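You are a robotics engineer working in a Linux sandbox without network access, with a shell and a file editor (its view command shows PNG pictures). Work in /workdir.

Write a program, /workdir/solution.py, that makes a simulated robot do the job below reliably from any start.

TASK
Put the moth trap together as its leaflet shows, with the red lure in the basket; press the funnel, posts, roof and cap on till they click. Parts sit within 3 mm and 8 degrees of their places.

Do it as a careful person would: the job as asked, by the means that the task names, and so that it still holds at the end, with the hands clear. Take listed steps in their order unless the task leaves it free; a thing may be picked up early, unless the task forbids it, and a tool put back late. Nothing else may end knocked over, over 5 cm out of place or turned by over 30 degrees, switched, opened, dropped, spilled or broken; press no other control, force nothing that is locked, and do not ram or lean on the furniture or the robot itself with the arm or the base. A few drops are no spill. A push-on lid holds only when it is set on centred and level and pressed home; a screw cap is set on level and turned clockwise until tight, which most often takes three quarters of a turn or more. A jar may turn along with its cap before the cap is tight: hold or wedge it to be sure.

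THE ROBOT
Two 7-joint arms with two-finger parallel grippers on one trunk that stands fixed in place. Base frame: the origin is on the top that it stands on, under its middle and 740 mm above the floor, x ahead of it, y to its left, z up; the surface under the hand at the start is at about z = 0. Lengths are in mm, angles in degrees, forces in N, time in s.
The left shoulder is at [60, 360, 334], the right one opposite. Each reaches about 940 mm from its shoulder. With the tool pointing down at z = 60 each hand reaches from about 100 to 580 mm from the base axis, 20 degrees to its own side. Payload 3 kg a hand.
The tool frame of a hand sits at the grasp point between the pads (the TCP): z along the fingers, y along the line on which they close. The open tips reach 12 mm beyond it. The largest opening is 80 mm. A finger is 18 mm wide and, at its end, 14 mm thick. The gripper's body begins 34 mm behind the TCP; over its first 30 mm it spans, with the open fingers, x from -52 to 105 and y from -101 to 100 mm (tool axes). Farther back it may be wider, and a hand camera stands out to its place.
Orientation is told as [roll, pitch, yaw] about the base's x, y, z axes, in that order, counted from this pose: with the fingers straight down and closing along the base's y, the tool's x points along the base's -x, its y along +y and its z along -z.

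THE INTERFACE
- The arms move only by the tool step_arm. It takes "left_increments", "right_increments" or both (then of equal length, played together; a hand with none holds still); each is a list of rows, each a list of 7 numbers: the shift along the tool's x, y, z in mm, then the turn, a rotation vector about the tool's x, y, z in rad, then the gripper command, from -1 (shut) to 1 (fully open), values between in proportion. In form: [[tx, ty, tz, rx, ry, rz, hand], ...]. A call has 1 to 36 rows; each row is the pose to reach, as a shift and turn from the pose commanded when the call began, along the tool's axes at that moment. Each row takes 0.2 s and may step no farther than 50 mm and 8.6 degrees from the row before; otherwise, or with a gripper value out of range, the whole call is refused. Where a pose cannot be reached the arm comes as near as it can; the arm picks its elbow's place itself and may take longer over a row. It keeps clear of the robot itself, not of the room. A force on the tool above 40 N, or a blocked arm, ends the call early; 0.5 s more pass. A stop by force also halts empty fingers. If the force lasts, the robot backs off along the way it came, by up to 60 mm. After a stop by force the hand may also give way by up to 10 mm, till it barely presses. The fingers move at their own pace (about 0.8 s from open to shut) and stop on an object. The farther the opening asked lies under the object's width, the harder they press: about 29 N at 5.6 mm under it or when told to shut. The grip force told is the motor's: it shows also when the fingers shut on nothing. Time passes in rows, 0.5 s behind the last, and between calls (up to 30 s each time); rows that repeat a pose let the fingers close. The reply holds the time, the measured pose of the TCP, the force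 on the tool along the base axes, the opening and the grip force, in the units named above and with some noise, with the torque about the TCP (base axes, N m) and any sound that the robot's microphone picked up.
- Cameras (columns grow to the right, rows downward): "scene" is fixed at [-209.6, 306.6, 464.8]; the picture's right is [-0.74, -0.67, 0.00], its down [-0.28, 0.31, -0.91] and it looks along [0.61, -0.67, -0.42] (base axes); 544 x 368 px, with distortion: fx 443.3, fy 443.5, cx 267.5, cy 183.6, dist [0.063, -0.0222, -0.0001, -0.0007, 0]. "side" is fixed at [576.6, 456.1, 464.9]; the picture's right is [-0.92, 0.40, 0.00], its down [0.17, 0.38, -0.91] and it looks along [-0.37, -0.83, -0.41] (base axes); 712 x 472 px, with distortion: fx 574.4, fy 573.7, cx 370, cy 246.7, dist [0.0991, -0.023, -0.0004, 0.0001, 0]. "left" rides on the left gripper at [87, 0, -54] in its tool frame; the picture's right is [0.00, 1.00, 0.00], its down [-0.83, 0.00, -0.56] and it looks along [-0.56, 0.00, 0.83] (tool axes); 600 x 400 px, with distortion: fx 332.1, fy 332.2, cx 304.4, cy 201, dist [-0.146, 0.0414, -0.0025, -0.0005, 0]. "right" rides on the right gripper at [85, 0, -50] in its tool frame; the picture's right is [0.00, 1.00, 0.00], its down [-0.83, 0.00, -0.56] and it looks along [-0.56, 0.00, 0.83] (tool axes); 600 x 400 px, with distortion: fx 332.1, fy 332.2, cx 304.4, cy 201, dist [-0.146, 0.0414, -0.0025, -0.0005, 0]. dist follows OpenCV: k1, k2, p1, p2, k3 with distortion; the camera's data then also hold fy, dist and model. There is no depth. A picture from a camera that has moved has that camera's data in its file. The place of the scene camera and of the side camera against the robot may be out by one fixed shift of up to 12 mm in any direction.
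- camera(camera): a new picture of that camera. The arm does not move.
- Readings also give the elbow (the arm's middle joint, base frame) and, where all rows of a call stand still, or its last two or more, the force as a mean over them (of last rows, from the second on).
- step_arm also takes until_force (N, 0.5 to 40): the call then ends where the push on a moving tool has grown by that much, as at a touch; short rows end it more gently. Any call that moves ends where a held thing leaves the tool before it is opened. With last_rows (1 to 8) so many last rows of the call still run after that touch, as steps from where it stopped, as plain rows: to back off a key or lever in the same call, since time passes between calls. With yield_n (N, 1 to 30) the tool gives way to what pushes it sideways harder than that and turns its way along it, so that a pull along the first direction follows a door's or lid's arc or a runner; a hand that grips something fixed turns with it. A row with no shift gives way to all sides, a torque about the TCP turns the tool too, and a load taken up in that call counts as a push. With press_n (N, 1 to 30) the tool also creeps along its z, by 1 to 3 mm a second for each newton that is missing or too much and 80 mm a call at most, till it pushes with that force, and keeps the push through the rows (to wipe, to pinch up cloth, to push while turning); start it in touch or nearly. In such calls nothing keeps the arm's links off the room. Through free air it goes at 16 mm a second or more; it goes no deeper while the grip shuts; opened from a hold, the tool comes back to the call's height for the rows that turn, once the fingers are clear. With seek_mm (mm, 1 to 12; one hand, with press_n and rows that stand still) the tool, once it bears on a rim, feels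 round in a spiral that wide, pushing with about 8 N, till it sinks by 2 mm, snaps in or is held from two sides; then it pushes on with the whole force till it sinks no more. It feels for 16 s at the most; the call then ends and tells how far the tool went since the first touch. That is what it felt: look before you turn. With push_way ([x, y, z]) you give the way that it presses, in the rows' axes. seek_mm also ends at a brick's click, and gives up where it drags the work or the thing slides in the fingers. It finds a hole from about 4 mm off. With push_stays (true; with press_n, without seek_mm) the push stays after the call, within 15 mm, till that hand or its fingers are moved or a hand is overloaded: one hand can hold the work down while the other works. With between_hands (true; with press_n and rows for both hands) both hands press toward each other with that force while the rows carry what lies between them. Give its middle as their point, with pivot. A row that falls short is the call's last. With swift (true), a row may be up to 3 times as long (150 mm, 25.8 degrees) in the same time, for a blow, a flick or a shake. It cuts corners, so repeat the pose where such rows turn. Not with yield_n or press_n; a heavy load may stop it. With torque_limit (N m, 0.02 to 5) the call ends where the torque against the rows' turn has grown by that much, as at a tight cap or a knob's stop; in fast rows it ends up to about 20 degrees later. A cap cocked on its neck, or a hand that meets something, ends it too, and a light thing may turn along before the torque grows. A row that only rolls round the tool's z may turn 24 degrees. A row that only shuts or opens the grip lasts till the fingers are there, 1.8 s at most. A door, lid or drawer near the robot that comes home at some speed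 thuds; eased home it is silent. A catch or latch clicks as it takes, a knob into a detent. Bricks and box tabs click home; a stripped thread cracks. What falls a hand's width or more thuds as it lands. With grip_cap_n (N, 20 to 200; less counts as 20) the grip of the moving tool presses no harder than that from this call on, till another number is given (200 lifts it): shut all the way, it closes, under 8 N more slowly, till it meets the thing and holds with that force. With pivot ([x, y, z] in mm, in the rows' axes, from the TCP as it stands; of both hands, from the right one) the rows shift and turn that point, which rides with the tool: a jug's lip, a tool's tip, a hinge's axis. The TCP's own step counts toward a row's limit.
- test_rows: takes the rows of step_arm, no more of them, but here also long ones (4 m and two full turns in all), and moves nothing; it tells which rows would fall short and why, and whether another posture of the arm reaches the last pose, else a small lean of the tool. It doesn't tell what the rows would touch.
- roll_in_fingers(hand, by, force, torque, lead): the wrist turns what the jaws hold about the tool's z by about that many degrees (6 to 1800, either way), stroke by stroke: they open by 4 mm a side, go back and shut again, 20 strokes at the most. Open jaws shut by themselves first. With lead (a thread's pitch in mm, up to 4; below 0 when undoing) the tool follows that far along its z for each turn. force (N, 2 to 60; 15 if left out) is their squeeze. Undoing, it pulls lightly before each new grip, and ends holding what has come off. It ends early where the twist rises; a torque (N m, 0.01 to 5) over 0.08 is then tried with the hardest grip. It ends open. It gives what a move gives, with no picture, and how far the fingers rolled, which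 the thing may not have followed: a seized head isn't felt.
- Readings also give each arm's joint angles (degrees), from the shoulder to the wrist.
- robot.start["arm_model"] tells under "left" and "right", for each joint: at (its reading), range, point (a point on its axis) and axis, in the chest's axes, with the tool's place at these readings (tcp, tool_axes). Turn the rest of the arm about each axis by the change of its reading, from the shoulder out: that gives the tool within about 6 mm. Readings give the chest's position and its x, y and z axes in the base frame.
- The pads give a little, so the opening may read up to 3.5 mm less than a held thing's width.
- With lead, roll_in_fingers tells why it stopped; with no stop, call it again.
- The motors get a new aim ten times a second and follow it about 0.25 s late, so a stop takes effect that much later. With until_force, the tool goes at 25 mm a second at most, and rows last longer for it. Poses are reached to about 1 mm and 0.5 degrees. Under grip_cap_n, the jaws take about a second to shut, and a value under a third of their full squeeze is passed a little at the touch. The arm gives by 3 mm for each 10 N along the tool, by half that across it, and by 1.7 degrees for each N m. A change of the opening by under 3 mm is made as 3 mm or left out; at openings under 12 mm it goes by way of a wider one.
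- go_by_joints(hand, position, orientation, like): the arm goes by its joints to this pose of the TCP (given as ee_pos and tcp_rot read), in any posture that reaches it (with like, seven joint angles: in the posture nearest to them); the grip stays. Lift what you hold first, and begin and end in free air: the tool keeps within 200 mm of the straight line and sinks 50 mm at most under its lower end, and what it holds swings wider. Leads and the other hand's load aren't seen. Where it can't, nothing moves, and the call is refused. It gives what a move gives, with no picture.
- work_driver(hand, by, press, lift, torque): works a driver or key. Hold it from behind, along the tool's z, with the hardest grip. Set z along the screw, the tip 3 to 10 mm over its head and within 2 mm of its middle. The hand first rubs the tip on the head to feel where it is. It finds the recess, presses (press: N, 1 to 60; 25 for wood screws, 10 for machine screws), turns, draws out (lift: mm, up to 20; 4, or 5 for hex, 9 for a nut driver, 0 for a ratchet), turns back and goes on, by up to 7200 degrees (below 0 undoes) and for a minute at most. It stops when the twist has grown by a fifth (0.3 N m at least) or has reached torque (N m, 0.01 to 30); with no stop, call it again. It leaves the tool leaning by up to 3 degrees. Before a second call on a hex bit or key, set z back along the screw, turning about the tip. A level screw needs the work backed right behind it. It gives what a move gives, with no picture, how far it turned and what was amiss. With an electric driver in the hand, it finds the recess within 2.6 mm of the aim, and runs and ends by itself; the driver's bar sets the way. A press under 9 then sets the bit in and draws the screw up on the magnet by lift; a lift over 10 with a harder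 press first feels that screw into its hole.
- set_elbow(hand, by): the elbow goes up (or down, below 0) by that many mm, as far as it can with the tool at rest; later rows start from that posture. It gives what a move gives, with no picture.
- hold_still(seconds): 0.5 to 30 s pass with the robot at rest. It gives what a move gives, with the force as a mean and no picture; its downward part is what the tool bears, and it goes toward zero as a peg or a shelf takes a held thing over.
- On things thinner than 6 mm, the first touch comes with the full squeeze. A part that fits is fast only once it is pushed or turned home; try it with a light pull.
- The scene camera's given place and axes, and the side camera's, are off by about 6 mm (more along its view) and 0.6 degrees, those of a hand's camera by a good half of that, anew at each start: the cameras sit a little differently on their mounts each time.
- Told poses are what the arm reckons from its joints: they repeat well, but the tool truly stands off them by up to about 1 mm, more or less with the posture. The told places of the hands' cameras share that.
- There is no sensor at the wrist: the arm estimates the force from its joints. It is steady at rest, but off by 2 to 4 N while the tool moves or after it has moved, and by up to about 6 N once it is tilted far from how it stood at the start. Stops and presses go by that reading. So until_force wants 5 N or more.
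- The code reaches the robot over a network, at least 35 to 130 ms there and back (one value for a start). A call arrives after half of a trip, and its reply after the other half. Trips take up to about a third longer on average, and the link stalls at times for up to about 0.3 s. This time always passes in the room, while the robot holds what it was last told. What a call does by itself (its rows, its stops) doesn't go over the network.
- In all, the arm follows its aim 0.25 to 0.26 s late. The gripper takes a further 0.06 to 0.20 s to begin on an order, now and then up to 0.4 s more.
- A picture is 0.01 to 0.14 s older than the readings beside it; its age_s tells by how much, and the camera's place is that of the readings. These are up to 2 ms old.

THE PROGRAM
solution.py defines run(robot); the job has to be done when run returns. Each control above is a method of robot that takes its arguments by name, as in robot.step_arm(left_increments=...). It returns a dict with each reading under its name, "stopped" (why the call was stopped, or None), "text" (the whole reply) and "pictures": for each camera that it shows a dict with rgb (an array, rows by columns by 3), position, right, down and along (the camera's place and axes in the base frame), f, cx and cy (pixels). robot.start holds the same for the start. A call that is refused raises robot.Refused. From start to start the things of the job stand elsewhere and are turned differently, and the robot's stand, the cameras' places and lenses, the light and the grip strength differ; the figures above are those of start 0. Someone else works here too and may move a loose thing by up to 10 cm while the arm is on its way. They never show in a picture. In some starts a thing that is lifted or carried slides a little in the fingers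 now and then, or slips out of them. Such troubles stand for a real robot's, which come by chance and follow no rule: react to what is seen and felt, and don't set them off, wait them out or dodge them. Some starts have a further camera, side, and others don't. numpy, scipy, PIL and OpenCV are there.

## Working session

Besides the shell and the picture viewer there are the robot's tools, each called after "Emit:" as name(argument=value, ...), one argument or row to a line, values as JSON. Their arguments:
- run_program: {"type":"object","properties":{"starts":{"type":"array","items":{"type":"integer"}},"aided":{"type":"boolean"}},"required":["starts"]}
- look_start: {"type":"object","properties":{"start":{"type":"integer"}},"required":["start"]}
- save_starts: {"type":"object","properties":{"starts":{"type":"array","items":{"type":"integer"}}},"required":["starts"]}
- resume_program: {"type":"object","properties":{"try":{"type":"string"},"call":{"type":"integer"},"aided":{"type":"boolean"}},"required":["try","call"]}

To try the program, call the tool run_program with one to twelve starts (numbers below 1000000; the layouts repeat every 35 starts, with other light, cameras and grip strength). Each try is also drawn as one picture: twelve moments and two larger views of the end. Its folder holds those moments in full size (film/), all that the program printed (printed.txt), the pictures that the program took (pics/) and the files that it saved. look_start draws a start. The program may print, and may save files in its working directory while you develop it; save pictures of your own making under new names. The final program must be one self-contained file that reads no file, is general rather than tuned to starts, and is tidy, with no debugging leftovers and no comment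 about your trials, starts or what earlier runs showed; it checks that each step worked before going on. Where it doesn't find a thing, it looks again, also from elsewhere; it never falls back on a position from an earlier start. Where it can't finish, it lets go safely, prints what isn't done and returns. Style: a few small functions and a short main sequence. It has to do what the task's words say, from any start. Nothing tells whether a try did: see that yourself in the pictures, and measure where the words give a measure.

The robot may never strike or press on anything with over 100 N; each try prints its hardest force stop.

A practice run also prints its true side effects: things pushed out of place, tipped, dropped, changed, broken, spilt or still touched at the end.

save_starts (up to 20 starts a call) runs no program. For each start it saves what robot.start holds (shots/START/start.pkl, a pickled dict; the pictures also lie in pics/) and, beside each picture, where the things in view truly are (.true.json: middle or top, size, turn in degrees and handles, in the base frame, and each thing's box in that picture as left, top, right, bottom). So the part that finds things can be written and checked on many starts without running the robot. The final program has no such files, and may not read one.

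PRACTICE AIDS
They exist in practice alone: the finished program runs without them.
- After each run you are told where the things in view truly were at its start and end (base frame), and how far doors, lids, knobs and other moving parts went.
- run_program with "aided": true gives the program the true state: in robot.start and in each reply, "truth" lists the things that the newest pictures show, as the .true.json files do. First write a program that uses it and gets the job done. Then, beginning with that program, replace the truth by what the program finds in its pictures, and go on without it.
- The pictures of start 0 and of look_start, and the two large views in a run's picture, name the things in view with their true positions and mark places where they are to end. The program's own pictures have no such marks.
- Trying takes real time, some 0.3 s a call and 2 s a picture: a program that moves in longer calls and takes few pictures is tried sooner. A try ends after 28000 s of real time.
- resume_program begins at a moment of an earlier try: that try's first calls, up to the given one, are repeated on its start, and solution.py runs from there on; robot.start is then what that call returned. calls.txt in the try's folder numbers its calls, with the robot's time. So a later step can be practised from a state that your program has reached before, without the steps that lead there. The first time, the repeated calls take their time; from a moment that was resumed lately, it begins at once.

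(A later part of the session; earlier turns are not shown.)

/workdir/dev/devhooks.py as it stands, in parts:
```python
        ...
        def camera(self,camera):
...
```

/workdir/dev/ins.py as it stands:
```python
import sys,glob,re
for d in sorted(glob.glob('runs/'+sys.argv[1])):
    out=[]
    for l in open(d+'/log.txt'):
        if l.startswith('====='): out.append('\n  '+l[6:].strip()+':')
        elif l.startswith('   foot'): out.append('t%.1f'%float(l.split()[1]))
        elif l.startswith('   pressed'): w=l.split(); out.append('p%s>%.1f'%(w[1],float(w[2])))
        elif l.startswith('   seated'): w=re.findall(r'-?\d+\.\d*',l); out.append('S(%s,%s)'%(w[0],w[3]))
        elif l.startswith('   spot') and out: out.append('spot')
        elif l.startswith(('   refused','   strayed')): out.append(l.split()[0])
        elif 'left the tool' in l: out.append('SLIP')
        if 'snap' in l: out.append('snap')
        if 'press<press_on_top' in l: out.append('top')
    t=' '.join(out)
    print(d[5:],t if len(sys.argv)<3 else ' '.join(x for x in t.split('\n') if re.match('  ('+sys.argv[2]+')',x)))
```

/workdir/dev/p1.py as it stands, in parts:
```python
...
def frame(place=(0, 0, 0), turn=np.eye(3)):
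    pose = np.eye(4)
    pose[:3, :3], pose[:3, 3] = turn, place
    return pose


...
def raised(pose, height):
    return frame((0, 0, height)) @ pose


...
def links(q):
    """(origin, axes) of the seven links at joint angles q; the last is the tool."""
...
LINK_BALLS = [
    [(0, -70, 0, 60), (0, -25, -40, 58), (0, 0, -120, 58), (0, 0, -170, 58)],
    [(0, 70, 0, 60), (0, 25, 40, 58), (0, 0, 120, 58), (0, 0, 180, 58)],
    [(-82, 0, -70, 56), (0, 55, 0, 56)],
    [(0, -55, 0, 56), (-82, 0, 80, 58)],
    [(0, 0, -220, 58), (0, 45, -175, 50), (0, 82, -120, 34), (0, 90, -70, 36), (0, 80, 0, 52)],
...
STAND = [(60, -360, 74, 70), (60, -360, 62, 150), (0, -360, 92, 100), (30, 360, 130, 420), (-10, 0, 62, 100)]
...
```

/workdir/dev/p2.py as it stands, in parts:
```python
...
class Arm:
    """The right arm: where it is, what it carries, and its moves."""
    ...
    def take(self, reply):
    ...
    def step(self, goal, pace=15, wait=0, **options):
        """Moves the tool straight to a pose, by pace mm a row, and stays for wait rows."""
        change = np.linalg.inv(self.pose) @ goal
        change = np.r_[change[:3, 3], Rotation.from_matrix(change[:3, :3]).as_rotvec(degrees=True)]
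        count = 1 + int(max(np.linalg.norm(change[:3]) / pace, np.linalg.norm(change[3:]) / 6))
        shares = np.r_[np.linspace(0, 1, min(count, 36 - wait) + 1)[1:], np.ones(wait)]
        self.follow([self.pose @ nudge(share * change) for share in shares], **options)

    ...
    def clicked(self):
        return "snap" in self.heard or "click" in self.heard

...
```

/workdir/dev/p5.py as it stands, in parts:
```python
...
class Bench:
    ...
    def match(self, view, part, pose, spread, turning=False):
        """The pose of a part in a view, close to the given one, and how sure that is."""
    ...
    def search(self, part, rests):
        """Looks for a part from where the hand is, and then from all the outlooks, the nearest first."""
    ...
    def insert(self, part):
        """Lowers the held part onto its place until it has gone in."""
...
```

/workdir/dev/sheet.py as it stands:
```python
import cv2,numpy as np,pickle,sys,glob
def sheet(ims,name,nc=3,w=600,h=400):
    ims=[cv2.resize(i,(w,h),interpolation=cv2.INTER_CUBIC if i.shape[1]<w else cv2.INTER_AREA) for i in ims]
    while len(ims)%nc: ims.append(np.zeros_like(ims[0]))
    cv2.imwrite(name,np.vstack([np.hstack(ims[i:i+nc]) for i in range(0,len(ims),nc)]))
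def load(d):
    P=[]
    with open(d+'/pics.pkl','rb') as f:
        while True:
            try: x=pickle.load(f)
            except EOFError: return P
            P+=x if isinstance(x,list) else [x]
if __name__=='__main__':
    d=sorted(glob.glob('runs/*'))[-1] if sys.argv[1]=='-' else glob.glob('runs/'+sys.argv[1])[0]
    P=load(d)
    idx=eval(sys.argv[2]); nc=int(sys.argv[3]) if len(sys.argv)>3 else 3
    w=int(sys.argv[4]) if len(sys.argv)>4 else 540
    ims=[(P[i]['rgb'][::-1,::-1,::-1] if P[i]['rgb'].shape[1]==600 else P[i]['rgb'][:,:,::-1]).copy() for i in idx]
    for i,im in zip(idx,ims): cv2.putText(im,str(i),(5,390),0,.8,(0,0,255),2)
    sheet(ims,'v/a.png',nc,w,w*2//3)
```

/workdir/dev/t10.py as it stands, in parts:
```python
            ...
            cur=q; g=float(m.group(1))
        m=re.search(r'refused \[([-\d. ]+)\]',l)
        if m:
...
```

```bash
cd /workdir && for s in 114 119; do grep -n "" runs/013_start$s/calls.txt | awk '{print}' | cut -c1-120 | grep -E " (309|310|311|324|325|322)\.[0-9]" ; done; python3 dev/sheet.py "013_start114" "[63,64,66]" 3 600; cp v/a.png v/b.png; python3 dev/sheet.py "013_start118" "list(range(57,81))" 6 300; sed -n '/===== cap/,$p' runs/013_start118/log.txt | cut -c1-170 | grep -v "swing\|choose" | head -50
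```

```text
216:216 310.0 s step_arm
217:217 311.2 s step_arm
218:218 311.9 s step_arm
229:229 322.8 s step_arm
232:232 325.1 s step_arm
233:233 325.2 s camera
204:204 310.3 s step_arm
205:205 310.4 s camera
213:213 322.2 s step_arm
214:214 322.4 s camera
215:215 324.8 s step_arm
===== cap
   259.8 follow<step<open_to [ 307.7 -115.3  240.9] [ -0.6 -15.3 137.5] F [-0.1 -1.2  0.3] o 52.4 g 0.1 [  42  -27   -3  160   18   50 -111]
   plan 5.0 (array([  0. ,   0. ,  14.5,   0. ,   0. , 120. ]), array([   8.,    9.,   -3.,  159.,    2.,   11., -116.]))
     pic 55 t392
   close cap 0.58 [-1.9  0.5 -0.4  0.   0.1 -0.3]
   265.7 follow<step<close_in [ 433.1 -329.9   31.9] [ -0.3   0.  119. ] F [-0.9 -0.3  0.4] o 52.4 g 0.1 [   6   16   -1  158    4    5 -117]
     pic 56 t395
   close cap 0.6 [-0.1  0.4 -0.2 -0.   0.1 -1.3]
   267.8 follow<step<close_in [ 433.5 -329.4   14.1] [ -0.3   0.  118. ] F [-1.8 -1.6  1.8] o 52.4 g 0.1 [   6   20    0  157    4    2 -117]
   269.5 follow<step<open_to [ 433.4 -329.4   14.1] [ -0.3   0.  117.6] F [-0.6 -0.3  2.4] o 30.4 g 31.9 [   6   20    0  157    4    2 -116]
     pic 57 t399
   gripped 0.52 [ 0.6  0.7 -0.3 -0.   0.1  1.4]
   271.8 follow<step<take [ 432.5 -329.7   64.1] [ -0.3   0.  117.6] F [-1.  -1.4  0.7] o 30.4 g 32.1 [   7    9   -2  160    2   10 -115]
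   274.5 follow<step<open_to [ 462.4 -255.   153. ] [ -4.9   5.2 143.7] F [-3.1  0.3  2.8] o 52.0 g 0.1 [  11   -4    4  158   -2   19 -128]
   275.3 follow<step<open_to [ 462.4 -255.   153. ] [ -4.9   5.2 143.7] F [-2.9  0.2  2.7] o 52.0 g 0.1 [  11   -4    4  158   -2   19 -128]
   plan 4.0 (array([  0. ,   0. ,  14.5,   0. ,   0. , 135. ]), array([   5.,    9.,   -0.,  160.,    0.,   11., -128.]))
     pic 58 t413 cap d=[24.2 59.5  1.4] tilt 122/0
   close cap 0.0 [ 7.2 -0.6 -0.1  0.1  0.   0.5]
     pic 59 t414 cap d=[24.2 59.5  1.4] tilt 122/0
   spot cap [(0.37, 454, -273)]
   plan 5.0 (array([ 0. ,  0. , 14.5,  0. ,  0. , 30. ]), array([ 10.,  12.,   2., 155.,  -2.,  13., -17.]))
     pic 60 t421 cap d=[2.8 3.1 0.5] tilt 122/0
   close cap 0.28 [-5.  -2.  -0.  -0.1  0.   2.9]
   286.9 follow<step<close_in [ 449.4 -275.5   32.9] [-0.1  0.1 33.6] F [ 0.  -1.1  2. ] o 52.0 g 0.0 [ 11  18   1 154  -3   8 -19]
     pic 61 t423 cap d=[7.8 5.1 0.6] tilt 122/0
   close cap 0.23 [ 0.6 -0.3  0.2 -0.   0.   1.5]
   288.4 follow<step<rise [ 448.7 -275.6   64.9] [-0.1  0.1 33.6] F [-1.4 -1.3  0.6] o 52.0 g 0.0 [ 10  11   2 156  -2  13 -20]
     pic 62 t425 cap d=[7.8 5.1 0.6] tilt 122/0
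   spot cap [(0.28, 462, -267)]
   plan 5.0 (array([ 0. ,  0. , 14.5,  0. ,  0. , 15. ]), array([  8.,  13.,   4., 153.,  -4.,  14.,   1.]))
     pic 63 t430 cap d=[-5.1 -2.9  1.6] tilt 122/0
   close cap 0.27 [ 0.1 -3.1 -1.1 -0.  -0.  -0.1]
   294.2 follow<step<close_in [ 462.2 -269.8   31.2] [-0.2  0.1 14.7] F [-1.1 -1.1  3.5] o 52.0 g 0.0 [ 10  19   2 152  -5   9   2]
     pic 64 t433 cap d=[-5.2  0.2  2.7] tilt 122/0
   close cap 0.26 [ 1.   0.4  0.5  0.   0.  -2.7]
   295.7 follow<step<rise [ 462.3 -269.6   63.6] [-0.2  0.1 14.7] F [-1.7 -0.7  0.3] o 52.0 g 0.0 [  9  13   3 153  -4  14   1]
     pic 65 t434 cap d=[-5.2  0.2  2.7] tilt 122/0
   spot cap [(0.26, 461, -273)]
     pic 66 t438 cap d=[-5.2  0.2  2.7] tilt 122/0
   spot cap [(0.09, -15, -529), (0.06, 22, -537), (0.09, 98, -528)]
     pic 67 t440 cap d=[-5.2  0.2  2.7] tilt 122/0
   spot cap [(0.34, 460, -271), (0.07, 334, 199)]
   plan 11.0 (array([ 0. ,  0. , 14.5,  0. ,  0. , 30. ]), array([  8.,  13.,   4., 153.,  -4.,  14., -11.]))
     pic 68 t447 cap d=[-3.1  1.4  0.6] tilt 122/0
   close cap 0.28 [-5.5 -1.8 -0.1  0.  -0.  -0.1]
   308.7 follow<step<close_in [ 454.5 -272.6   32.3] [-0.1  0.1 25.9] F [-1.  -0.5  2.7] o 52.0 g 0.0 [ 10  19   2 153  -5   9 -10]
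     pic 69 t449 cap d=[2.5 2.9 0.7] tilt 122/0
   close cap 0.23 [ 0.  -0.3  0.  -0.1  0.  -1.5]
   310.3 follow<step<rise [ 454.5 -272.8   64.9] [-0.1  0.1 25.8] F [-1.5 -2.  -0.1] o 52.0 g 0.0 [  8  12   4 154  -3  14 -11]
     pic 70 t451 cap d=[2.5 2.9 0.7] tilt 122/0
```

View /workdir/v/b.png

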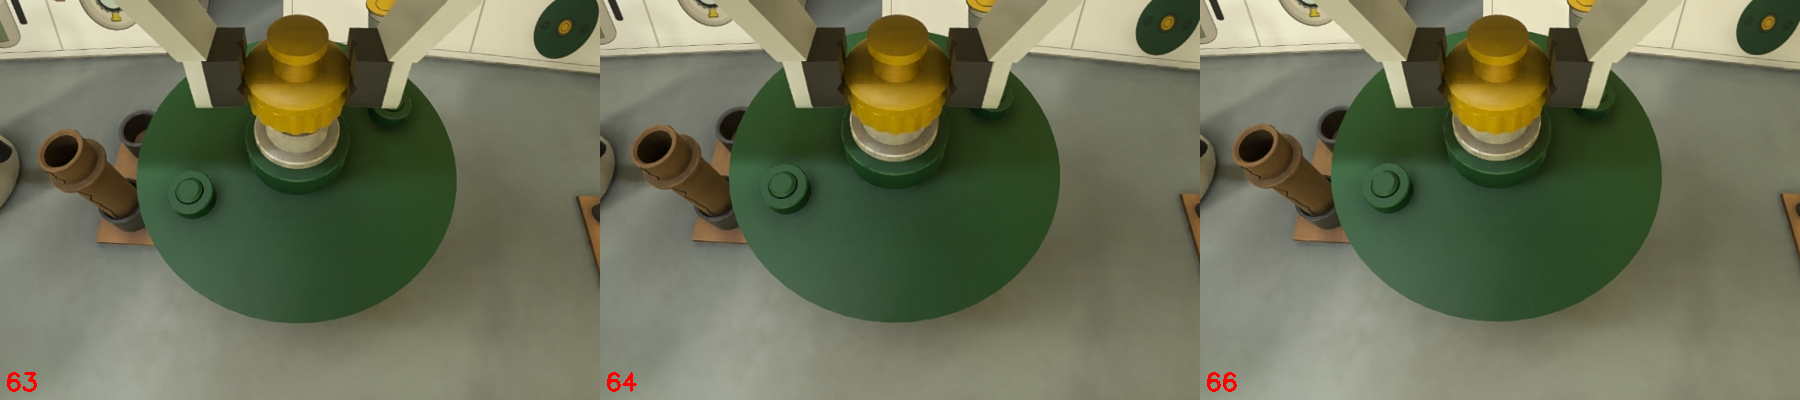

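```bash
cd /workdir && cat > dev/e2.py <<'EOF'


def run(robot):
    arm = Arm(robot, lambda: [])
    arm.grip = -1
    p0 = arm.pose.copy()
    for shift in [(0,0),(1.5,0),(0,1.5),(-1.5,0),(0,-1.5),(2,2),(-2,-2)]:
        arm.step(frame((*shift,0))@p0, pace=3, wait=1)
        arm.step(frame((*shift,-8))@p0, pace=2, until_force=6)
        t=arm.pose.copy()
        r=robot.step_arm(right_increments=[[0,0,0,0,0,0,-1]]*3, press_n=8, seek_mm=4, push_way=(-arm.pose[2,:3]).tolist())
        arm.take(r)
        print(shift, (t-p0)[:3,3], (arm.pose-p0)[:3,3], r['clock'], [l for l in r['text'].split('\n') if not l.startswith(('clock','left','right_','right joints','chest','truth','head','stops so far'))], [t['centre'] for t in robot.camera(camera='right')['truth'] if t['name']=='trap roof'])
        if arm.clicked(): break
        arm.step(raised(arm.pose, p0[2,3]-arm.pose[2,3]), pace=3)
EOF
cat dev/p1.py dev/p2.py dev/e2.py dev/devhooks.py > solution.py; sed -n 213,216p runs/013_start114/calls.txt
```

```text
213 306.4 s camera
214 307.6 s step_arm
215 307.7 s camera
216 310.0 s step_arm
```

Emit:
resume_program(
  try="013_start114",
  call=214,
  aided=true,
)

```text
start 114: the program ran to its end; ended at 388 s after 35 calls; force stops 0; side effects: trap cap is still touched; picture: runs/014_start114/film.png
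truly, at the start (base frame, mm): trap bucket middle [241.0, -343.0, 43.0], turned -169.0 degrees; lure basket middle [107.0, -486.0, 22.0], turned -100.0 degrees; red lure middle [394.0, -440.0, 16.0], turned 103.0 degrees; trap funnel middle [175.0, -179.0, 22.0], turned -145.0 degrees; roof post middle [288.0, -450.0, 39.0], turned -90.0 degrees; roof post middle [340.0, -450.0, 39.0], turned -90.0 degrees; trap roof middle [405.0, -280.0, 9.0], turned -90.0 degrees; basket cap middle [386.0, -548.0, 13.0], turned -117.0 degrees; leaflet middle [613.0, 170.0, 133.0], turned -90.0 degrees; cracked barrel middle [329.0, -15.0, 58.0], turned -90.0 degrees; leaflet middle [620.0, -348.0, 133.0], turned -91.0 degrees
truly, at the end (base frame, mm): trap bucket middle [305.0, -160.0, 43.0], turned -147.0 degrees; lure basket middle [306.0, -159.0, 155.0], turned -14.0 degrees; red lure middle [304.0, -160.0, 154.0], turned 125.0 degrees; trap funnel middle [305.0, -160.0, 81.0], turned 122.0 degrees; roof post middle [280.0, -121.0, 124.0], turned 3.0 degrees; roof post middle [330.0, -198.0, 124.0], turned -46.0 degrees; trap roof middle [305.0, -160.0, 155.0], turned -58.0 degrees; basket cap middle [307.0, -159.0, 194.0], turned -64.0 degrees; cracked barrel middle [329.0, -15.0, 58.0], turned -90.0 degrees; hand sprayer middle [354.0, 169.0, 79.0], turned -90.0 degrees; leaflet middle [620.0, -348.0, 133.0], turned -91.0 degrees
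(0, 0) [ 0.5  0.3 -6.9] [  1.    0.8 -12.8] 312.4 ['the right tool went since the first touch: [0.1, 0.2, -5.3]', 'stopped in row 3 (right hand): it sank and bears again, or is held from two sides; the commanded pose is now the measured one'] [[307.0, -158.0, 155.0]]
(1.5, 0) [ 1.9  0.1 -6.5] [  1.2   0.1 -12.3] 320.0 ['the right tool went since the first touch: [-0.8, -0.1, -5.4]', 'stopped in row 3 (right hand): it sank and bears again, or is held from two sides; the commanded pose is now the measured one'] [[307.0, -158.0, 155.0]]
(0, 1.5) [-0.4  1.2 -8.5] [ -1.2  -1.2 -12.6] 341.5 ['the right tool went since the first touch: [-2.5, -2.6, -0.3]'] [[305.0, -159.0, 155.0]]
(-1.5, 0) [-1.4  0.  -7.2] [ -1.6  -0.1 -12.6] 348.8 ['the right tool went since the first touch: [-0.5, 0.0, -5.0]', 'stopped in row 3 (right hand): it sank and bears again, or is held from two sides; the commanded pose is now the measured one'] [[304.0, -158.0, 155.0]]
(0, -1.5) [ 0.2 -1.3 -6.4] [ -1.3  -1.1 -12.2] 357.2 ['the right tool went since the first touch: [-1.9, 0.0, -5.0]', 'stopped in row 3 (right hand): it sank and bears again, or is held from two sides; the commanded pose is now the measured one'] [[304.0, -159.0, 155.0]]
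(2, 2) [ 2.3  2.  -5.5] [ 5.5  0.5 -8.5] 378.7 ['the right tool went since the first touch: [3.0, -1.8, -2.9]'] [[308.0, -158.0, 156.0]]
(-2, -2) [-1.8 -2.2 -2. ] [ -0.4  -1.4 -12.6] 386.1 ['the right tool went since the first touch: [1.0, 0.6, -10.5]', 'stopped in row 3 (right hand): it sank and bears again, or is held from two sides; the commanded pose is now the measured one'] [[305.0, -160.0, 155.0]]
```

```bash
cd /workdir; cat > dev/t13.py <<'EOF'
from lib import *
import re
good=[];bad=[]
for f in glob.glob('runs/*/log.txt'):
    for l in open(f):
        m=re.search(r'g -?[\d.]+ \[([-\d ]+)\]',l)
        if m:
            q=np.array(m.group(1).split(),float)
            (bad if "robot's body" in l or 'meet' in l else good).append((q,f[5:18],l[l.find('(row'):][:90].strip()))
        m=re.match(r'   refused \[([-\d. ]+)\]',l)
        if m: bad.append((np.array(m.group(1).split(),float),f[5:18],'refused'))
def placed(q):
    return [np.c_[o+np.array(b,float)[:,:3]@a.T,np.array(b)[:,3]] for (o,a),b in zip(links(q),LINK_BALLS)]
def gaps(q):
    P=placed(q); out={}
    for i in (4,5,6):
        for j in (0,1,2,3,4):
            if i-j>=2:
                d=np.linalg.norm(P[i][:,None,:3]-P[j][:,:3],axis=2)-P[i][:,None,3]-P[j][:,3]; out['%d-%d'%(i,j)]=round(d.min())
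        x,y,z,r=P[i].T
        out['%d-b'%i]=round(min((np.hypot((np.hypot(x-cx,y-cy)-R).clip(0),(z-t).clip(0))-r).min() for cx,cy,R,t in STAND))
    return out
seen=set()
keys=list(gaps(good[0][0])); print(keys)
G=np.array([list(gaps(q).values()) for q,_,_ in good[::2]]); print('good min',G.min(0)); print('good 1%',np.percentile(G,1,axis=0))
for q,f,why in bad:
    if tuple(q) in seen: continue
    seen.add(tuple(q)); print(f,q.astype(int),list(gaps(q).values()),why[:60])
print('flipped good')
for q,f,_ in good:
    if abs(q[4])>130 and tuple(q//6) not in seen: seen.add(tuple(q//6)); print(f,q.astype(int),list(gaps(q).values()))
EOF
cd dev && cd .. && python3 dev/t13.py | head -70
```

```text
['4-0', '4-1', '4-2', '4-b', '5-0', '5-1', '5-2', '5-3', '5-b', '6-0', '6-1', '6-2', '6-3', '6-4', '6-b']
good min [ 53  46  78  30  16  47 207 139  26  36  74 250 198  24   6]
good 1% [110.16  74.    78.    78.58 109.58 101.9  215.   145.    44.74  66.58 115.   251.   199.    31.    27.  ]
012_start110/ [ 39  -1 -10 155 -36  -4 -29] [168, 112, 78, 229, 203, 217, 274, 173, 269, 298, 307, 379, 282, 44, 306] refused
012_start110/ [ 39  -6  -7 155 -52  11 -21] [155, 109, 78, 227, 207, 216, 289, 194, 285, 273, 280, 391, 299, 44, 282] refused
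012_start110/ [ 20  -7   2 158  82  12 -59] [186, 105, 78, 346, 201, 197, 288, 194, 268, 233, 270, 387, 300, 42, 232] refused
012_start103/ [  23    4  -11  164 -156  -22   19] [106, 91, 78, 172, 82, 88, 197, 145, 129, 30, 112, 287, 256, 44, 25] refused
012_start106/ [ 20  -3  21 158 -54   4  -4] [148, 91, 78, 195, 206, 173, 279, 186, 255, 264, 243, 383, 292, 44, 203] refused
012_start106/ [ 26  -9   2 159  20  20 -50] [183, 103, 78, 300, 196, 191, 286, 194, 267, 257, 273, 407, 306, 40, 261] refused
012_start102/ [ 34  -6   5 159 -38   7  -4] [162, 103, 78, 216, 196, 188, 286, 191, 258, 274, 275, 391, 295, 44, 237] refused
012_start102/ [  -3    4   -1  162 -154  -23   31] [126, 96, 78, 181, 100, 95, 201, 144, 143, 34, 105, 289, 254, 44, 31] refused
012_start101/ [ 78 -10   9 149  66   4 -68] [220, 125, 78, 147, 258, 236, 289, 186, 182, 324, 331, 396, 292, 44, 110] refused
012_start101/ [ 73 -12   9 150  72   8 -53] [217, 123, 78, 161, 252, 231, 289, 193, 213, 312, 314, 399, 296, 41, 114] refused
012_start101/ [ 70 -10  19 149  56   9 -59] [228, 125, 78, 150, 263, 224, 289, 194, 158, 329, 321, 402, 297, 42, 90] refused
012_start101/ [ 86 -13  -6 157  60   0 -81] [182, 107, 78, 184, 197, 205, 289, 180, 243, 270, 303, 390, 287, 44, 179] refused
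012_start101/ [ 77 -10   3 151  85  -2 -78] [209, 120, 78, 165, 230, 231, 283, 177, 220, 284, 303, 385, 285, 44, 160] refused
012_start101/ [ 31   3  -6 163 157 -23 -29] [164, 93, 78, 239, 80, 98, 198, 144, 138, 29, 102, 286, 254, 44, 26] refused
013_start123/ [  -2   10   11  160 -156  -19 -149] [153, 100, 78, 176, 104, 90, 207, 150, 132, 39, 105, 300, 260, 44, 36] refused
013_start123/ [   1   10    8  160 -153  -17 -151] [146, 100, 78, 172, 106, 93, 210, 153, 133, 43, 112, 305, 264, 44, 41] (row 20: the arm would meet the robot's body; short by 9.0 m
013_start123/ [  -9   18    8  157 -147  -27 -167] [147, 107, 78, 157, 118, 116, 210, 138, 139, 47, 117, 294, 247, 44, 41] refused
013_start123/ [   2    9    8  160 -154  -18 -150] [147, 100, 78, 177, 107, 93, 209, 151, 135, 44, 110, 303, 262, 44, 43] (row 3: the arm would meet the robot's body; short by 4.0 mm
012_start109/ [  36    8    1  146  -79    9 -110] [173, 124, 78, 223, 261, 256, 277, 194, 297, 324, 321, 382, 297, 44, 254] refused
012_start109/ [  35    5    2  143  -91    4 -114] [181, 130, 78, 252, 280, 260, 265, 186, 315, 336, 320, 373, 292, 44, 257] refused
012_start109/ [  29   10   -1  140 -102   -4 -113] [189, 139, 78, 257, 279, 257, 249, 173, 328, 327, 318, 358, 282, 44, 277] refused
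012_start109/ [  43    5   -1  142  -82    3 -122] [186, 133, 78, 259, 282, 276, 267, 185, 292, 351, 339, 374, 291, 44, 243] refused
012_start109/ [  29   11    0  142 -100   -1 -108] [181, 133, 78, 240, 273, 252, 254, 178, 315, 316, 313, 363, 286, 44, 264] refused
012_start109/ [  42   11    0  140  -75   11 -109] [200, 139, 78, 255, 292, 285, 282, 194, 288, 364, 360, 385, 299, 44, 256] refused
012_start109/ [  41    2   -1  136  -83   10 -111] [211, 147, 78, 309, 313, 299, 277, 194, 301, 389, 375, 382, 298, 44, 273] refused
012_start109/ [  38    9    0  140  -95    3 -112] [190, 138, 78, 259, 294, 271, 262, 185, 306, 343, 334, 370, 291, 44, 248] refused
012_start109/ [  34    8    2  138  -86    0 -112] [204, 142, 78, 275, 306, 287, 260, 180, 333, 368, 350, 369, 287, 44, 281] refused
012_start104/ [  42   -1   -4  145  -68    2 -156] [181, 129, 78, 265, 263, 263, 270, 183, 325, 350, 332, 377, 289, 44, 283] refused
012_start104/ [  45    4    7  140  -59    3 -156] [221, 143, 78, 258, 300, 282, 276, 185, 227, 391, 362, 380, 291, 44, 182] refused
012_start104/ [  47   -1   -2  144  -55    6 -161] [201, 135, 78, 281, 271, 267, 282, 190, 285, 370, 354, 385, 294, 44, 247] refused
012_start104/ [  -4    4   -1  162 -154  -23 -149] [126, 96, 78, 181, 100, 95, 201, 144, 143, 34, 96, 289, 254, 44, 31] refused
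012_start105/ [ 75  -4  14 150  94  -8 -71] [221, 123, 78, 131, 232, 224, 271, 167, 196, 275, 287, 373, 277, 44, 126] refused
012_start105/ [ 76  -3  16 141 103  -1 -78] [249, 141, 78, 107, 272, 257, 279, 178, 154, 331, 324, 383, 286, 44, 74] refused
012_start105/ [ 47   2   7 134 112   8 -50] [262, 154, 78, 310, 290, 282, 289, 193, 289, 353, 363, 390, 296, 40, 287] refused
012_start105/ [ 48   8   7 134  74  10 -60] [262, 154, 78, 245, 330, 306, 289, 194, 280, 389, 398, 400, 298, 42, 267] refused
012_start105/ [ 62   7  13 126  53  24 -70] [288, 168, 78, 88, 375, 332, 289, 194, 137, 450, 435, 410, 309, 44, 54] refused
012_start105/ [ 44   4   9 134  85   3 -60] [263, 154, 78, 280, 325, 305, 289, 185, 296, 388, 384, 392, 291, 42, 309] refused
012_start105/ [ 54   7  15 127  52  17 -84] [287, 167, 78, 121, 371, 330, 289, 194, 175, 453, 423, 407, 304, 44, 124] refused
012_start105/ [ 70   5   1 124  49  28 -67] [284, 172, 78, 117, 372, 337, 289, 194, 160, 453, 450, 411, 311, 44, 74] refused
012_start105/ [ 56   7  12 124  48  22 -63] [292, 172, 78, 127, 384, 337, 289, 194, 177, 463, 451, 409, 308, 43, 104] refused
012_start105/ [ 61  11  13 127  56  25 -68] [285, 167, 78, 79, 367, 330, 289, 194, 141, 430, 431, 410, 310, 44, 61] refused
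012_start105/ [ 66   9   4 127  52  21 -59] [278, 167, 78, 103, 362, 330, 289, 194, 164, 437, 439, 409, 307, 42, 89] refused
flipped good
012_start110/ [  23    8   -2  158 -146  -22   38] [135, 105, 78, 184, 130, 120, 212, 145, 160, 62, 119, 302, 256, 44, 62]
012_start110/ [  17   15    2  158 -139  -16   29] [131, 105, 78, 152, 125, 119, 221, 154, 142, 61, 139, 317, 265, 44, 56]
012_start110/ [   8   18    9  158 -135  -11   22] [125, 103, 78, 137, 127, 112, 228, 162, 138, 69, 151, 328, 273, 44, 61]
012_start110/ [  25    8   -3  158 -146  -21   38] [133, 105, 78, 184, 129, 120, 213, 147, 159, 62, 123, 304, 257, 44, 63]
012_start110/ [  52   -9  -38  168  145   -9 -146] [120, 81, 78, 244, 16, 95, 207, 165, 133, 48, 158, 308, 275, 44, 42]
012_start110/ [  55    1  -38  167  144    0 -141] [123, 84, 78, 232, 23, 104, 221, 180, 117, 63, 178, 326, 287, 44, 49]
012_start110/ [  55    7  -37  167  144    5 -138] [124, 84, 78, 219, 25, 107, 228, 188, 104, 66, 186, 334, 293, 44, 37]
012_start110/ [  53   -9  -37  168  142   -9 -142] [121, 81, 78, 248, 19, 98, 208, 165, 137, 52, 160, 310, 275, 44, 47]
012_start110/ [-14  12   4 155 150 -22 -28] [197, 112, 78, 271, 133, 137, 216, 145, 161, 72, 144, 306, 256, 44, 70]
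012_start110/ [ -7  18  -1 156 144 -16 -19] [190, 109, 78, 251, 124, 139, 222, 154, 139, 65, 164, 318, 265, 44, 58]
012_start110/ [ -2  22  -4 155 141 -13 -15] [190, 112, 78, 248, 127, 149, 228, 159, 135, 72, 182, 327, 270, 44, 56]
012_start110/ [-14  12   5 156 148 -22 -27] [195, 109, 78, 266, 129, 133, 215, 145, 157, 66, 140, 305, 256, 44, 64]
012_start110/ [-17  12   8 156 148 -22 -27] [198, 109, 78, 266, 130, 132, 215, 145, 156, 66, 137, 305, 256, 44, 64]
010_start16/l [ -36   18   74  156  136  -26 -148] [226, 109, 78, 292, 154, 82, 217, 139, 183, 90, 112, 304, 249, 44, 86]
010_start16/l [ 103   16  -68  157 -139  -22  -49] [75, 107, 78, 200, 78, 149, 217, 145, 169, 113, 195, 308, 256, 40, 122]
010_start16/l [  91   18  -58  158 -131  -20  -60] [63, 101, 78, 173, 92, 152, 221, 148, 159, 125, 201, 314, 259, 42, 120]
010_start16/l [  39    8  -39  160 -160  -14  -56] [105, 100, 78, 199, 70, 116, 211, 157, 134, 95, 163, 308, 268, 41, 92]
010_start16/l [   6   15  -12  161 -144   -5  -78] [104, 98, 78, 144, 99, 112, 225, 172, 110, 97, 160, 329, 281, 44, 84]
010_start16/l [   2   15   -9  161 -145   -5  -78] [109, 98, 78, 144, 98, 109, 225, 172, 109, 95, 155, 328, 281, 44, 83]
010_start16/l [   7   15  -13  161 -144   -5  -78] [103, 98, 78, 144, 99, 112, 225, 172, 110, 97, 161, 329, 281, 44, 84]
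010_start16/l [  25   11  -30  162 -147  -11  -74] [83, 96, 78, 160, 86, 110, 215, 162, 119, 89, 156, 315, 272, 44, 85]
012_start106/ [  22    4   28  165 -133  -14   54] [106, 79, 78, 138, 112, 54, 213, 157, 143, 73, 90, 311, 268, 44, 72]
012_start106/ [  13   14   37  162 -142   -6   61] [118, 95, 78, 136, 108, 52, 223, 170, 128, 74, 111, 326, 279, 44, 64]
012_start106/ [  16   19   34  161 -142   -2   59] [114, 98, 78, 126, 108, 61, 230, 176, 121, 77, 126, 335, 285, 44, 59]
```

```bash
cd /workdir && sed -n '/===== first post/,/===== second/p' runs/013_start112/log.txt | cut -c1-230 | head -32; grep -n "above 40\|40 N\|force on" runs/013_start112/log.txt | cut -c1-250;  sed -n '/===== red lure/,/===== cap/p' runs/013_start120/log.txt | cut -c1-170 | grep -v "swing\|choose" | head -40
```

```text
===== first post
   102.0 follow<step<open_to [ 245.1 -116.9  152. ] [  0.   -0.1 178.9] F [-0.8  1.1 -1.7] o 36.5 g 0.0 [  55  -21   -3  173   -2   28 -125]
   plan 23.0 (array([  0. ,   0. ,  53. ,   4.7,  35.8, -14.5]), array([ 31.,  -2., -15., 161.,  20.,  55.,  13.]))
   106.0 swing<travel<take [ 265.2 -142.6  147.4] [  7.8  -4.1 120. ] F [-0.8  1.3  0.7] o 36.5 g 0.1 [ 49 -18  -4 170   8  36 -82]
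   109.1 swing<travel<take [ 288.8 -250.6  106.7] [ -0.2  36.  -13.6] F [0.5 2.9 2.8] o 36.5 g 0.0 [ 28  -2 -12 161  20  55  13]
     pic 20 t185
   close first post 0.37 [ 1.7  0.3  0.2 -0.2  0.1  0. ]
   111.4 follow<step<close_in [ 289.1 -249.3   75.1] [ -0.1  36.  -12.8] F [1.7 0.8 3.9] o 36.5 g 0.1 [ 28   5 -11 160  24  50   9]
     pic 21 t188
   close first post 0.4 [-0.  -0.1  0.1 -0.  -0.1  0.4]
   113.8 follow<step<close_in [ 289.9 -249.6   56.9] [  0.   36.  -12.8] F [2.  1.3 3.4] o 36.5 g 0.0 [ 28   9 -10 159  26  48   7]
   115.0 follow<step<open_to [ 289.9 -249.7   56.9] [ -0.1  36.  -12.8] F [2.  1.3 3.5] o 13.2 g 32.4 [ 28   9 -10 159  26  48   7]
     pic 22 t193
   gripped 0.31 [ 0.2  0.2  0.2  0.2 -0.1 -0.2]
   117.3 follow<step<take [ 290.1 -250.1  106.9] [  0.3  36.2 -12.6] F [1.9 1.  1.2] o 0.0 g 22.9 [ 28  -2 -12 161  20  56  12] stopped in row 8 (right hand): the held thing left the tool; the commanded pose is now the measured on
   118.5 follow<step<open_to [ 290.1 -250.   106.8] [  0.3  36.3 -12.6] F [2.  0.9 1.4] o 35.9 g 0.0 [ 28  -2 -12 160  20  56  12]
   119.3 follow<step<open_to [ 290.1 -249.9  106.8] [  0.3  36.3 -12.6] F [2.1 0.9 1.3] o 35.9 g 0.0 [ 28  -2 -12 160  20  56  12]
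   plan 20.0 (array([  0. ,   0. ,  53. ,   4.7,  35.8, -14.5]), array([ 27.,  -2., -11., 161.,  20.,  56.,  13.]))
   122.2 swing<travel<take [ 290.1 -249.8  106.8] [ -0.6  36.2 -13.2] F [2.4 0.6 1. ] o 35.9 g 0.1 [ 28  -2 -11 160  20  56  13]
     pic 23 t202
   close first post 0.39 [0.1 0.  0.2 0.  0.1 0.8]
   124.5 follow<step<close_in [ 290.2 -249.8   75.7] [  0.   35.9 -11.8] F [2.1 1.3 4.4] o 35.9 g 0.1 [ 28   5 -10 160  23  50   9]
     pic 24 t204
   close first post 0.41 [ 0.   0.2  0.1  0.1 -0.  -0.6]
   126.9 follow<step<close_in [ 289.6 -248.9   56.8] [  0.   36.  -12.3] F [1.9 0.4 4. ] o 35.9 g 0.0 [ 28   9 -10 159  26  47   7]
   127.9 follow<step<open_to [ 289.7 -248.8   56.8] [  0.3  36.2 -12.4] F [1.1 0.5 3.5] o 13.2 g 31.9 [ 28   9 -10 159  26  48   6]
     pic 25 t208
   gripped 0.33 [ 0.1  0.4 -0.  -0.2 -0.   0.3]
   130.4 follow<step<take [ 289.1 -249.3  107. ] [  0.3  36.2 -12.5] F [ 2.1  2.  -0.1] o 13.2 g 32.0 [ 27  -2 -11 161  20  56  12]
   choose 2 gap, dex [45.0, 0.48] [ 28. -20.   0. 164.  44.  55.  43.]
   131.9 swing<travel<approach [ 305.3 -165.9  176.6] [  2.1  31.9 -40.7] F [ 1.7 -0.2  1.9] o 13.2 g 32.2 [ 30 -17  -5 163  37  52  39]
   132.9 swing<travel<approach [ 285.6 -140.8  192.9] [  0.5  36.2 -45.8] F [2.4 0.7 3.9] o 13.2 g 31.6 [ 28 -20   1 164  44  56  43]
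100:    97.9 follow<step<press [ 244.8 -117.2  101.9] [  0.   -0.1 178.9] F [-0.3  0.6 -0.4] o 79.9 g 0.0 [  55   -8   -3  173   -1   15 -125] heard: snap stopped in row 3 (right hand): the force on the tool passed its limit at 40 N (the readings are
===== red lure
   258.5 follow<step<open_to [ 380.7 -121.8  222.1] [ -1.6  47.5 147.2] F [-2.5 -0.8 -0.3] o 32.7 g 0.1 [ 49 -14   3 156 -65  53 -47]
   plan 11.0 (array([ 0. ,  0. , 30.6, -7.9, 10.2, 74.7]), array([  9.,   5.,   1., 158., -27.,  25., -38.]))
     pic 51 t402
   close red lure 0.77 [ 0.6  2.2 -0.2  0.  -0.  -0.6]
   265.5 follow<step<close_in [ 417.3 -292.7   48.9] [-0.3 11.9 74. ] F [-2.3  0.   0.8] o 32.7 g 0.0 [ 10  12   0 156 -33  20 -32]
     pic 52 t404
   close red lure 0.74 [-0.1  0.2  0.2  0.1  0.1 -0.9]
   267.7 follow<step<close_in [ 417.3 -292.5   30.6] [ 0.1 11.7 72.6] F [-1.6  0.3  0.3] o 32.7 g 0.0 [ 10  16  -1 155 -35  18 -30]
   268.9 follow<step<open_to [ 417.2 -292.5   30.5] [ 0.1 11.7 72.6] F [-1.6  0.4  0.1] o 10.5 g 38.0 [ 11  16  -1 155 -35  18 -30]
     pic 53 t407
   gripped 0.66 [-0.   0.3 -0.3  0.2  0.2 -1.8]
   271.3 follow<step<take [ 417.5 -291.8   80.5] [ 0.1 11.7 72.6] F [-2.1 -0.2  0.3] o 10.5 g 37.5 [  8   6   3 157 -26  25 -38]
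     pic 54 t415 HELD red lure d=[ 0.3  0.3 -1.2] tilt 1/0
   held 0.68 [-0.1 -0.1  0.1 -0.  -0.1 -0. ] 0.75 [-7.1  0.1  3.5 -0.   6.6  0.2]
   trap 0.42 [-0.6  0.1  0.3 -0.   0.2  0.5]
   276.0 follow<step<insert [ 389.  -122.2  232.1] [ -0.3   5.5 151. ] F [-0.9  0.3  0.7] o 10.5 g 37.8 [  43  -17   -6  154  -10   41 -106]
   277.0 follow<step<insert [ 388.3 -123.   221.8] [  0.1   4.9 151. ] F [-1.7  1.2  0.7] o 10.5 g 38.5 [  43  -16   -6  154  -10   40 -107]
     pic 55 t419 HELD red lure d=[ 5.8 -0.4 -4. ] tilt 7/0
   held 0.61 [-0.  -0.   0.1  0.   0.  -0. ] 0.63 [-0.2  0.1  0.2  0.5  0.  -0.7]
   trap 0.42 [ 0.   0.3  0.2 -0.   0.1 -0.1]
   278.6 follow<step<insert [ 388.  -122.2  215.2] [  0.2   5.4 151.5] F [-2.3 -0.3  0.2] o 10.5 g 38.0 [  43  -15   -6  154  -10   38 -106]
     pic 56 t422 HELD red lure d=[ 5.4  0.4 -4.9] tilt 6/0
   held 0.62 [ 0.1  0.1 -0.1  0.1  0.1 -0. ] 0.62 [-0.1  0.1 -0.1  0.3  0.6 -0.3]
   trap 0.41 [-0.3 -0.   0.1  0.   0.  -0.1]
   off [-0.3 -0.1  0.2 -0.   0.2 -0.5]
   281.0 follow<step<insert [ 388.1 -121.8  207.1] [  0.2   5.4 151.5] F [-2.5  1.1  1.6] o 10.5 g 38.2 [  43  -13   -6  155  -11   37 -106] TOUCH
   foot 172.29445478652005 tight 161
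   282.2 follow<step<insert [ 387.4 -122.3  222.1] [  0.1   5.4 151. ] F [-1.9 -0.9  1.3] o 10.5 g 38.0 [  43  -16   -6  154  -10   40 -106]
   282.9 follow<step<insert [ 389.  -122.1  221.9] [  0.    4.9 151. ] F [-2.6 -0.5  0.9] o 10.5 g 38.4 [  43  -15   -6  154  -10   40 -107]
     pic 57 t429 HELD red lure d=[ 4.9 -0.5 -4.9] tilt 7/0
   held 0.6 [-0.1  0.   0.   0.1 -0.   0. ] 0.63 [-0.1  0.2  0.1  0.5 -0.  -0.1]
   trap 0.41 [-0.1  0.3  0.3  0.   0.  -0. ]
   284.4 follow<step<insert [ 387.3 -122.2  215.5] [  0.2   5.4 151. ] F [-2.3 -0.4  0.1] o 10.5 g 38.1 [  43  -15   -6  155  -10   38 -106]
     pic 58 t431 HELD red lure d=[ 5.8 -0.2 -4.4] tilt 6/0
   held 0.62 [ 0.1 -0.  -0.1  0.   0.1  0. ] 0.63 [-0.4  0.2  0.1  0.2  0.6  0.7]
   trap 0.4 [-0.1  0.   0.3  0.   0.   0. ]
   off [-0.6  0.3 -0.   0.1  0.3  0.1]
   287.1 follow<step<insert [ 388.1 -122.4  207.3] [  0.1   5.4 151. ] F [-1.6  0.1  0.1] o 10.5 g 37.5 [  42  -14   -6  155  -11   37 -106] TOUCH
   foot 172.5246731450608 tight 161
```

```bash
cd /workdir && cat > dev/sl.py <<'EOF'
import sys,glob,re,numpy as np
for d in sorted(glob.glob('runs/'+sys.argv[1])):
    L=open(d+'/log.txt').read().split('\n'); last=None
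    for i,l in enumerate(L):
        m=re.search(r'pic (\d+).*HELD ([a-z ]+) d=\[([^\]]+)\] tilt ([\d.]+)/(\d+)',l)
        if m and L[i+1].startswith('   held'):
            dd=np.array(m.group(3).split(),float); w=np.array(re.findall(r'-?\d+\.\d*',L[i+1]),float)
            if (np.abs(dd).max()>2.2 or abs(float(m.group(4))-float(m.group(5)))>2 or w[7]>w[0]+.035) and last!=m.group(2):
                print(d[5:],m.group(1),m.group(2),dd,m.group(4),m.group(5),L[i+1].strip()); last=m.group(2)
EOF
python3 dev/sl.py "01[123]*"
```

```text
012_start100 9 bucket [-0.5  1.   2.6] 3 0 held 0.25 [ 0.3 -0.3  0.  -0.3 -0.2  0.4] 0.58 [-1.4  0.1 -0.3 -2.9 -0.1  1.2]
012_start100 14 funnel [-0.1 -0.7  0.6] 1 0 held 0.45 [-0.   0.1  0.1  0.2  0.  -0. ] 0.54 [-1.5  0.3  1.4  1.1  0.1  1. ]
012_start101 9 bucket [1.6 2.3 3.1] 2 0 held 0.26 [ 0.4  0.5  0.7 -0.5  0.1  0.5] 0.5 [ 2.9 -0.1  0.1 -2.5 -0.9 -2. ]
012_start102 9 bucket [-0.   1.2  1.5] 3 0 held 0.3 [-0.1 -0.3  0.1 -0.6  0.1 -0. ] 0.49 [ 2.1 -0.2 -0.  -2.5  0.3 -2.9]
012_start103 9 bucket [-1.2  2.   1.8] 3 0 held 0.22 [ 0.1 -0.   0.1 -0.3 -0.1  0.1] 0.56 [-1.7  0.1 -0.1 -2.9  0.1  1.6]
012_start104 9 bucket [0.6 2.4 2.4] 4 0 held 0.22 [ 0.1 -0.2 -0.1 -0.2 -0.2  0.2] 0.58 [-0.  -0.1  0.1 -3.4  0.5 -0.3]
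012_start105 9 bucket [1.9 0.4 2.6] 3 0 held 0.16 [ 0.3  0.1  0.3  0.  -0.   0. ] 0.44 [ 0.5  0.  -0.2 -2.9 -0.2  1.4]
012_start106 9 bucket [-0.5  2.2  2.5] 3 0 held 0.29 [-0.3 -0.2  0.1 -0.3 -0.3 -0.3] 0.62 [-0.   0.1 -0.4 -2.8  0.1 -0.7]
012_start107 9 bucket [-0.8  2.4  2.2] 3 0 held 0.26 [ 0.  -0.3  0.1 -0.  -0.   0.1] 0.56 [ 0.1  0.1 -0.3 -2.8  0.  -0.5]
012_start108 9 bucket [-1.6  1.9  3. ] 4 0 held 0.22 [ 0.5 -0.4  0.  -0.2 -0.1  0.4] 0.58 [-0.  -0.1  0.1 -3.7 -0.1 -0.7]
012_start109 11 bucket [ 0.5  1.1 10.8] 1 0 held 0.22 [ 0.3  0.1  0.1 -0.1 -0.1  0. ] 0.5 [ 1.8  0.2 11.7 -1.2  0.9  1.6]
012_start111 9 bucket [0.2 0.5 5.9] 1 0 held 0.24 [ 0.6  0.6 -0.  -0.4  0.5  0.4] 0.55 [-1.6  0.1  5.8 -0.5 -0.2  1.9]
013_start112 9 bucket [-1.5  1.8  1.3] 2 0 held 0.37 [-0.3 -0.1  0.  -0.1  0.  -0.6] 0.53 [ 0.  -0.1  0.2 -1.4  0.1 -1.7]
013_start112 28 first post [-1.  -0.1  1. ] 0 0 held 0.39 [-0.1 -0.   0.  -0.  -0.  -0. ] 0.46 [-1.7 -0.   1.6  0.3  2.2 -1. ]
013_start113 9 bucket [-0.2 -2.9  2.3] 4 0 held 0.14 [-0.1  0.1 -0.2  0.  -0.2  0.1] 0.45 [ 1.6  0.3 -0.2  3.7 -0.2  1.6]
013_start113 32 second post [-2.4  0.2  0.1] 0 0 held 0.5 [ 0.  -0.  -0.   0.   0.1  0. ] 0.5 [-0.2 -0.   0.1  0.3  0.2 -0.3]
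013_start113 44 basket [ 0.7 -0.4 -0.2] 1 0 held 0.42 [ 0.2 -0.  -0.  -0.2  0.2 -0.1] 0.49 [-6.5  0.1  5.4 -1.1  3.5  0.2]
013_start114 47 basket [-0.6  0.6  0.1] 0 0 held 0.44 [ 0.   0.  -0.   0.  -0.   0.1] 0.5 [ 0.2  0.2 -0.1  0.7  0.1  1.5]
013_start114 69 cap [ 0.4  0.3 -0.5] 3 0 held 0.48 [ 0.4  0.   0.2  0.  -0.2 -0. ] 0.59 [ 0.3  0.   0.1  0.1 -2.5  0.1]
013_start115 9 bucket [-0.6  1.2  2.2] 4 0 held 0.22 [-0.1 -0.1  0.1 -0.  -0.2 -0.1] 0.54 [ 0.1 -0.2  0.2 -3.6  0.5 -0.5]
013_start115 62 cap [ 1.5 -1.3 -0.8] 1 0 held 0.46 [ 0.4  0.   0.4  0.  -0.2 -0. ] 0.5 [ 0.5  0.1  0.1 -0.1 -1.4 -0.9]
013_start116 9 bucket [-3.3  3.6  2.5] 4 0 held 0.39 [-0.4 -0.6 -0.1 -0.   0.1 -0.5] 0.68 [ 0.7 -0.5  0.3 -2.2  0.1 -3.6]
013_start116 33 second post [-2.3  0.5  0.4] 0 0 held 0.54 [ 0.1  0.  -0.  -0.   0.  -0. ] 0.54 [ 0.5  0.  -0.3 -0.1 -0.1  0. ]
013_start116 46 basket [-0.5  1.1  0.5] 1 0 held 0.44 [ 0.1  0.  -0.2  0.1  0.2  0.1] 0.48 [ 0.5  0.3 -0.7  0.8  0.9  0.1]
013_start116 53 red lure [0.6 0.1 0.8] 1 0 held 0.0 [ 0.  0.  0. -0. -0. -0.] 0.73 [ 1.1  0.1 -0.8  0.5 -0.5 -0.3]
013_start117 42 roof [ 0.1  0.1 -0.5] 7 0 held 0.18 [-0.3  0.  -0.3  0.  -0.  -0.1] 0.49 [-0.9  0.1 -0.1  0.   7.4 -0.1]
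013_start118 9 bucket [-1.1  2.6  2.4] 4 0 held 0.27 [ 0.4 -0.6  0.  -0.3 -0.2  0.3] 0.62 [-0.2 -0.1  0.  -3.3 -0.1 -0.7]
013_start118 51 red lure [0.3 1.2 0.5] 1 0 held 0.57 [ 0.   0.1  0.  -0.   0.1  0. ] 0.67 [-1.7  0.   0.6 -0.2  3.7  0.6]
013_start118 84 cap [5.1 3.7 0.4] 121 0 held 0.17 [-0.2 -0.3 -0.5 -0.   0.  -0. ] 0.23 [-0.5 -0.8 -0.7  0.1 -4.1  0.6]
013_start119 9 bucket [-1.1  1.8  1.5] 3 0 held 0.32 [-0.5  0.   0.1 -0.1  0.  -0.4] 0.48 [-0.9 -0.   0.1 -2.   0.2 -1. ]
013_start119 55 red lure [ 1.   0.2 -0.4] 1 0 held 0.6 [ 0.  -0.1 -0.   0.1 -0.1  0.1] 0.64 [ 1.1  0.1 -0.5  0.6 -1.6  0.5]
013_start119 73 cap [ 1.1  0.5 -0.6] 1 1 held 0.49 [ 0.1 -0.  -0.   0.  -0.   0. ] 0.53 [ 0.2 -0.  -0.2  0.  -0.3  1.6]
013_start120 9 bucket [-2.   0.4  0.7] 1 0 held 0.4 [-0.5 -0.   0.1 -0.1  0.2 -0.6] 0.44 [ 0.1 -0.   0.1 -0.7  0.1 -1.6]
013_start120 47 basket [-0.5  0.2 -1. ] 0 0 held 0.46 [ 0.1  0.  -0.1 -0.1 -0.  -0. ] 0.5 [ 0.2 -0.1 -0.3 -0.5  0.6 -1. ]
013_start120 54 red lure [ 0.3  0.3 -1.2] 1 0 held 0.68 [-0.1 -0.1  0.1 -0.  -0.1 -0. ] 0.75 [-7.1  0.1  3.5 -0.   6.6  0.2]
013_start121 53 cap [-0.4 -0.3 -0.9] 3 0 held 0.41 [-0.5 -0.  -0.3  0.   0.2  0. ] 0.59 [-1.1 -0.   0.2  0.5  3.5 -1.9]
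013_start122 9 bucket [-2.1 -2.9  3. ] 5 0 held 0.18 [-0.3  0.2 -0.2  0.   0.   0.3] 0.48 [0.7 0.1 0.1 4.  1.  3.4]
013_start122 54 red lure [ 0.1 -0.2 -1.2] 0 0 held 0.51 [ 0.1 -0.1 -0.1 -0.1  0.  -0.1] 0.59 [-5.5 -0.5  2.1 -0.9  6.5 -0.5]
013_start122 63 cap [ 0.5 -0.3 -0.9] 2 0 held 0.54 [ 0.2 -0.   0.2 -0.  -0.2  0. ] 0.58 [ 0.  -0.   0.2  0.  -1.5 -0.8]
013_start123 25 first post [ 0.2  0.2 -0.1] 0 0 held 0.41 [ 0.  -0.1 -0.  -0.  -0.  -0. ] 0.47 [-1.3 -0.1  1.4  0.1  2.7 -0.3]
013_start123 32 second post [-0.8 -0.2  1. ] 0 0 held 0.41 [0. 0. 0. 0. 0. 0.] 0.45 [-1.3 -0.2  1.4  0.4  2.9 -0. ]
013_start123 54 basket [-0.2 -0.1 -0.4] 0 0 held 0.52 [ 0.1  0.1  0.1  0.   0.  -0.1] 0.56 [ 1.3  0.2 -1.1 -0.2 -1.2 -0.9]
```

```bash
cd /workdir
python3 - <<'EOF'
import sys; sys.path.insert(0,'dev')
from sheet import *
A=load('runs/013_start112'); B=load('runs/013_start118'); C=load('runs/013_start114')
ims=[A[20],C[20],C[27],B[58],B[60],B[61]]
sheet([p['rgb'][::-1,::-1,::-1].copy() for p in ims],'v/a.png',3,570,380)
EOF
```

```text
(no output)
```

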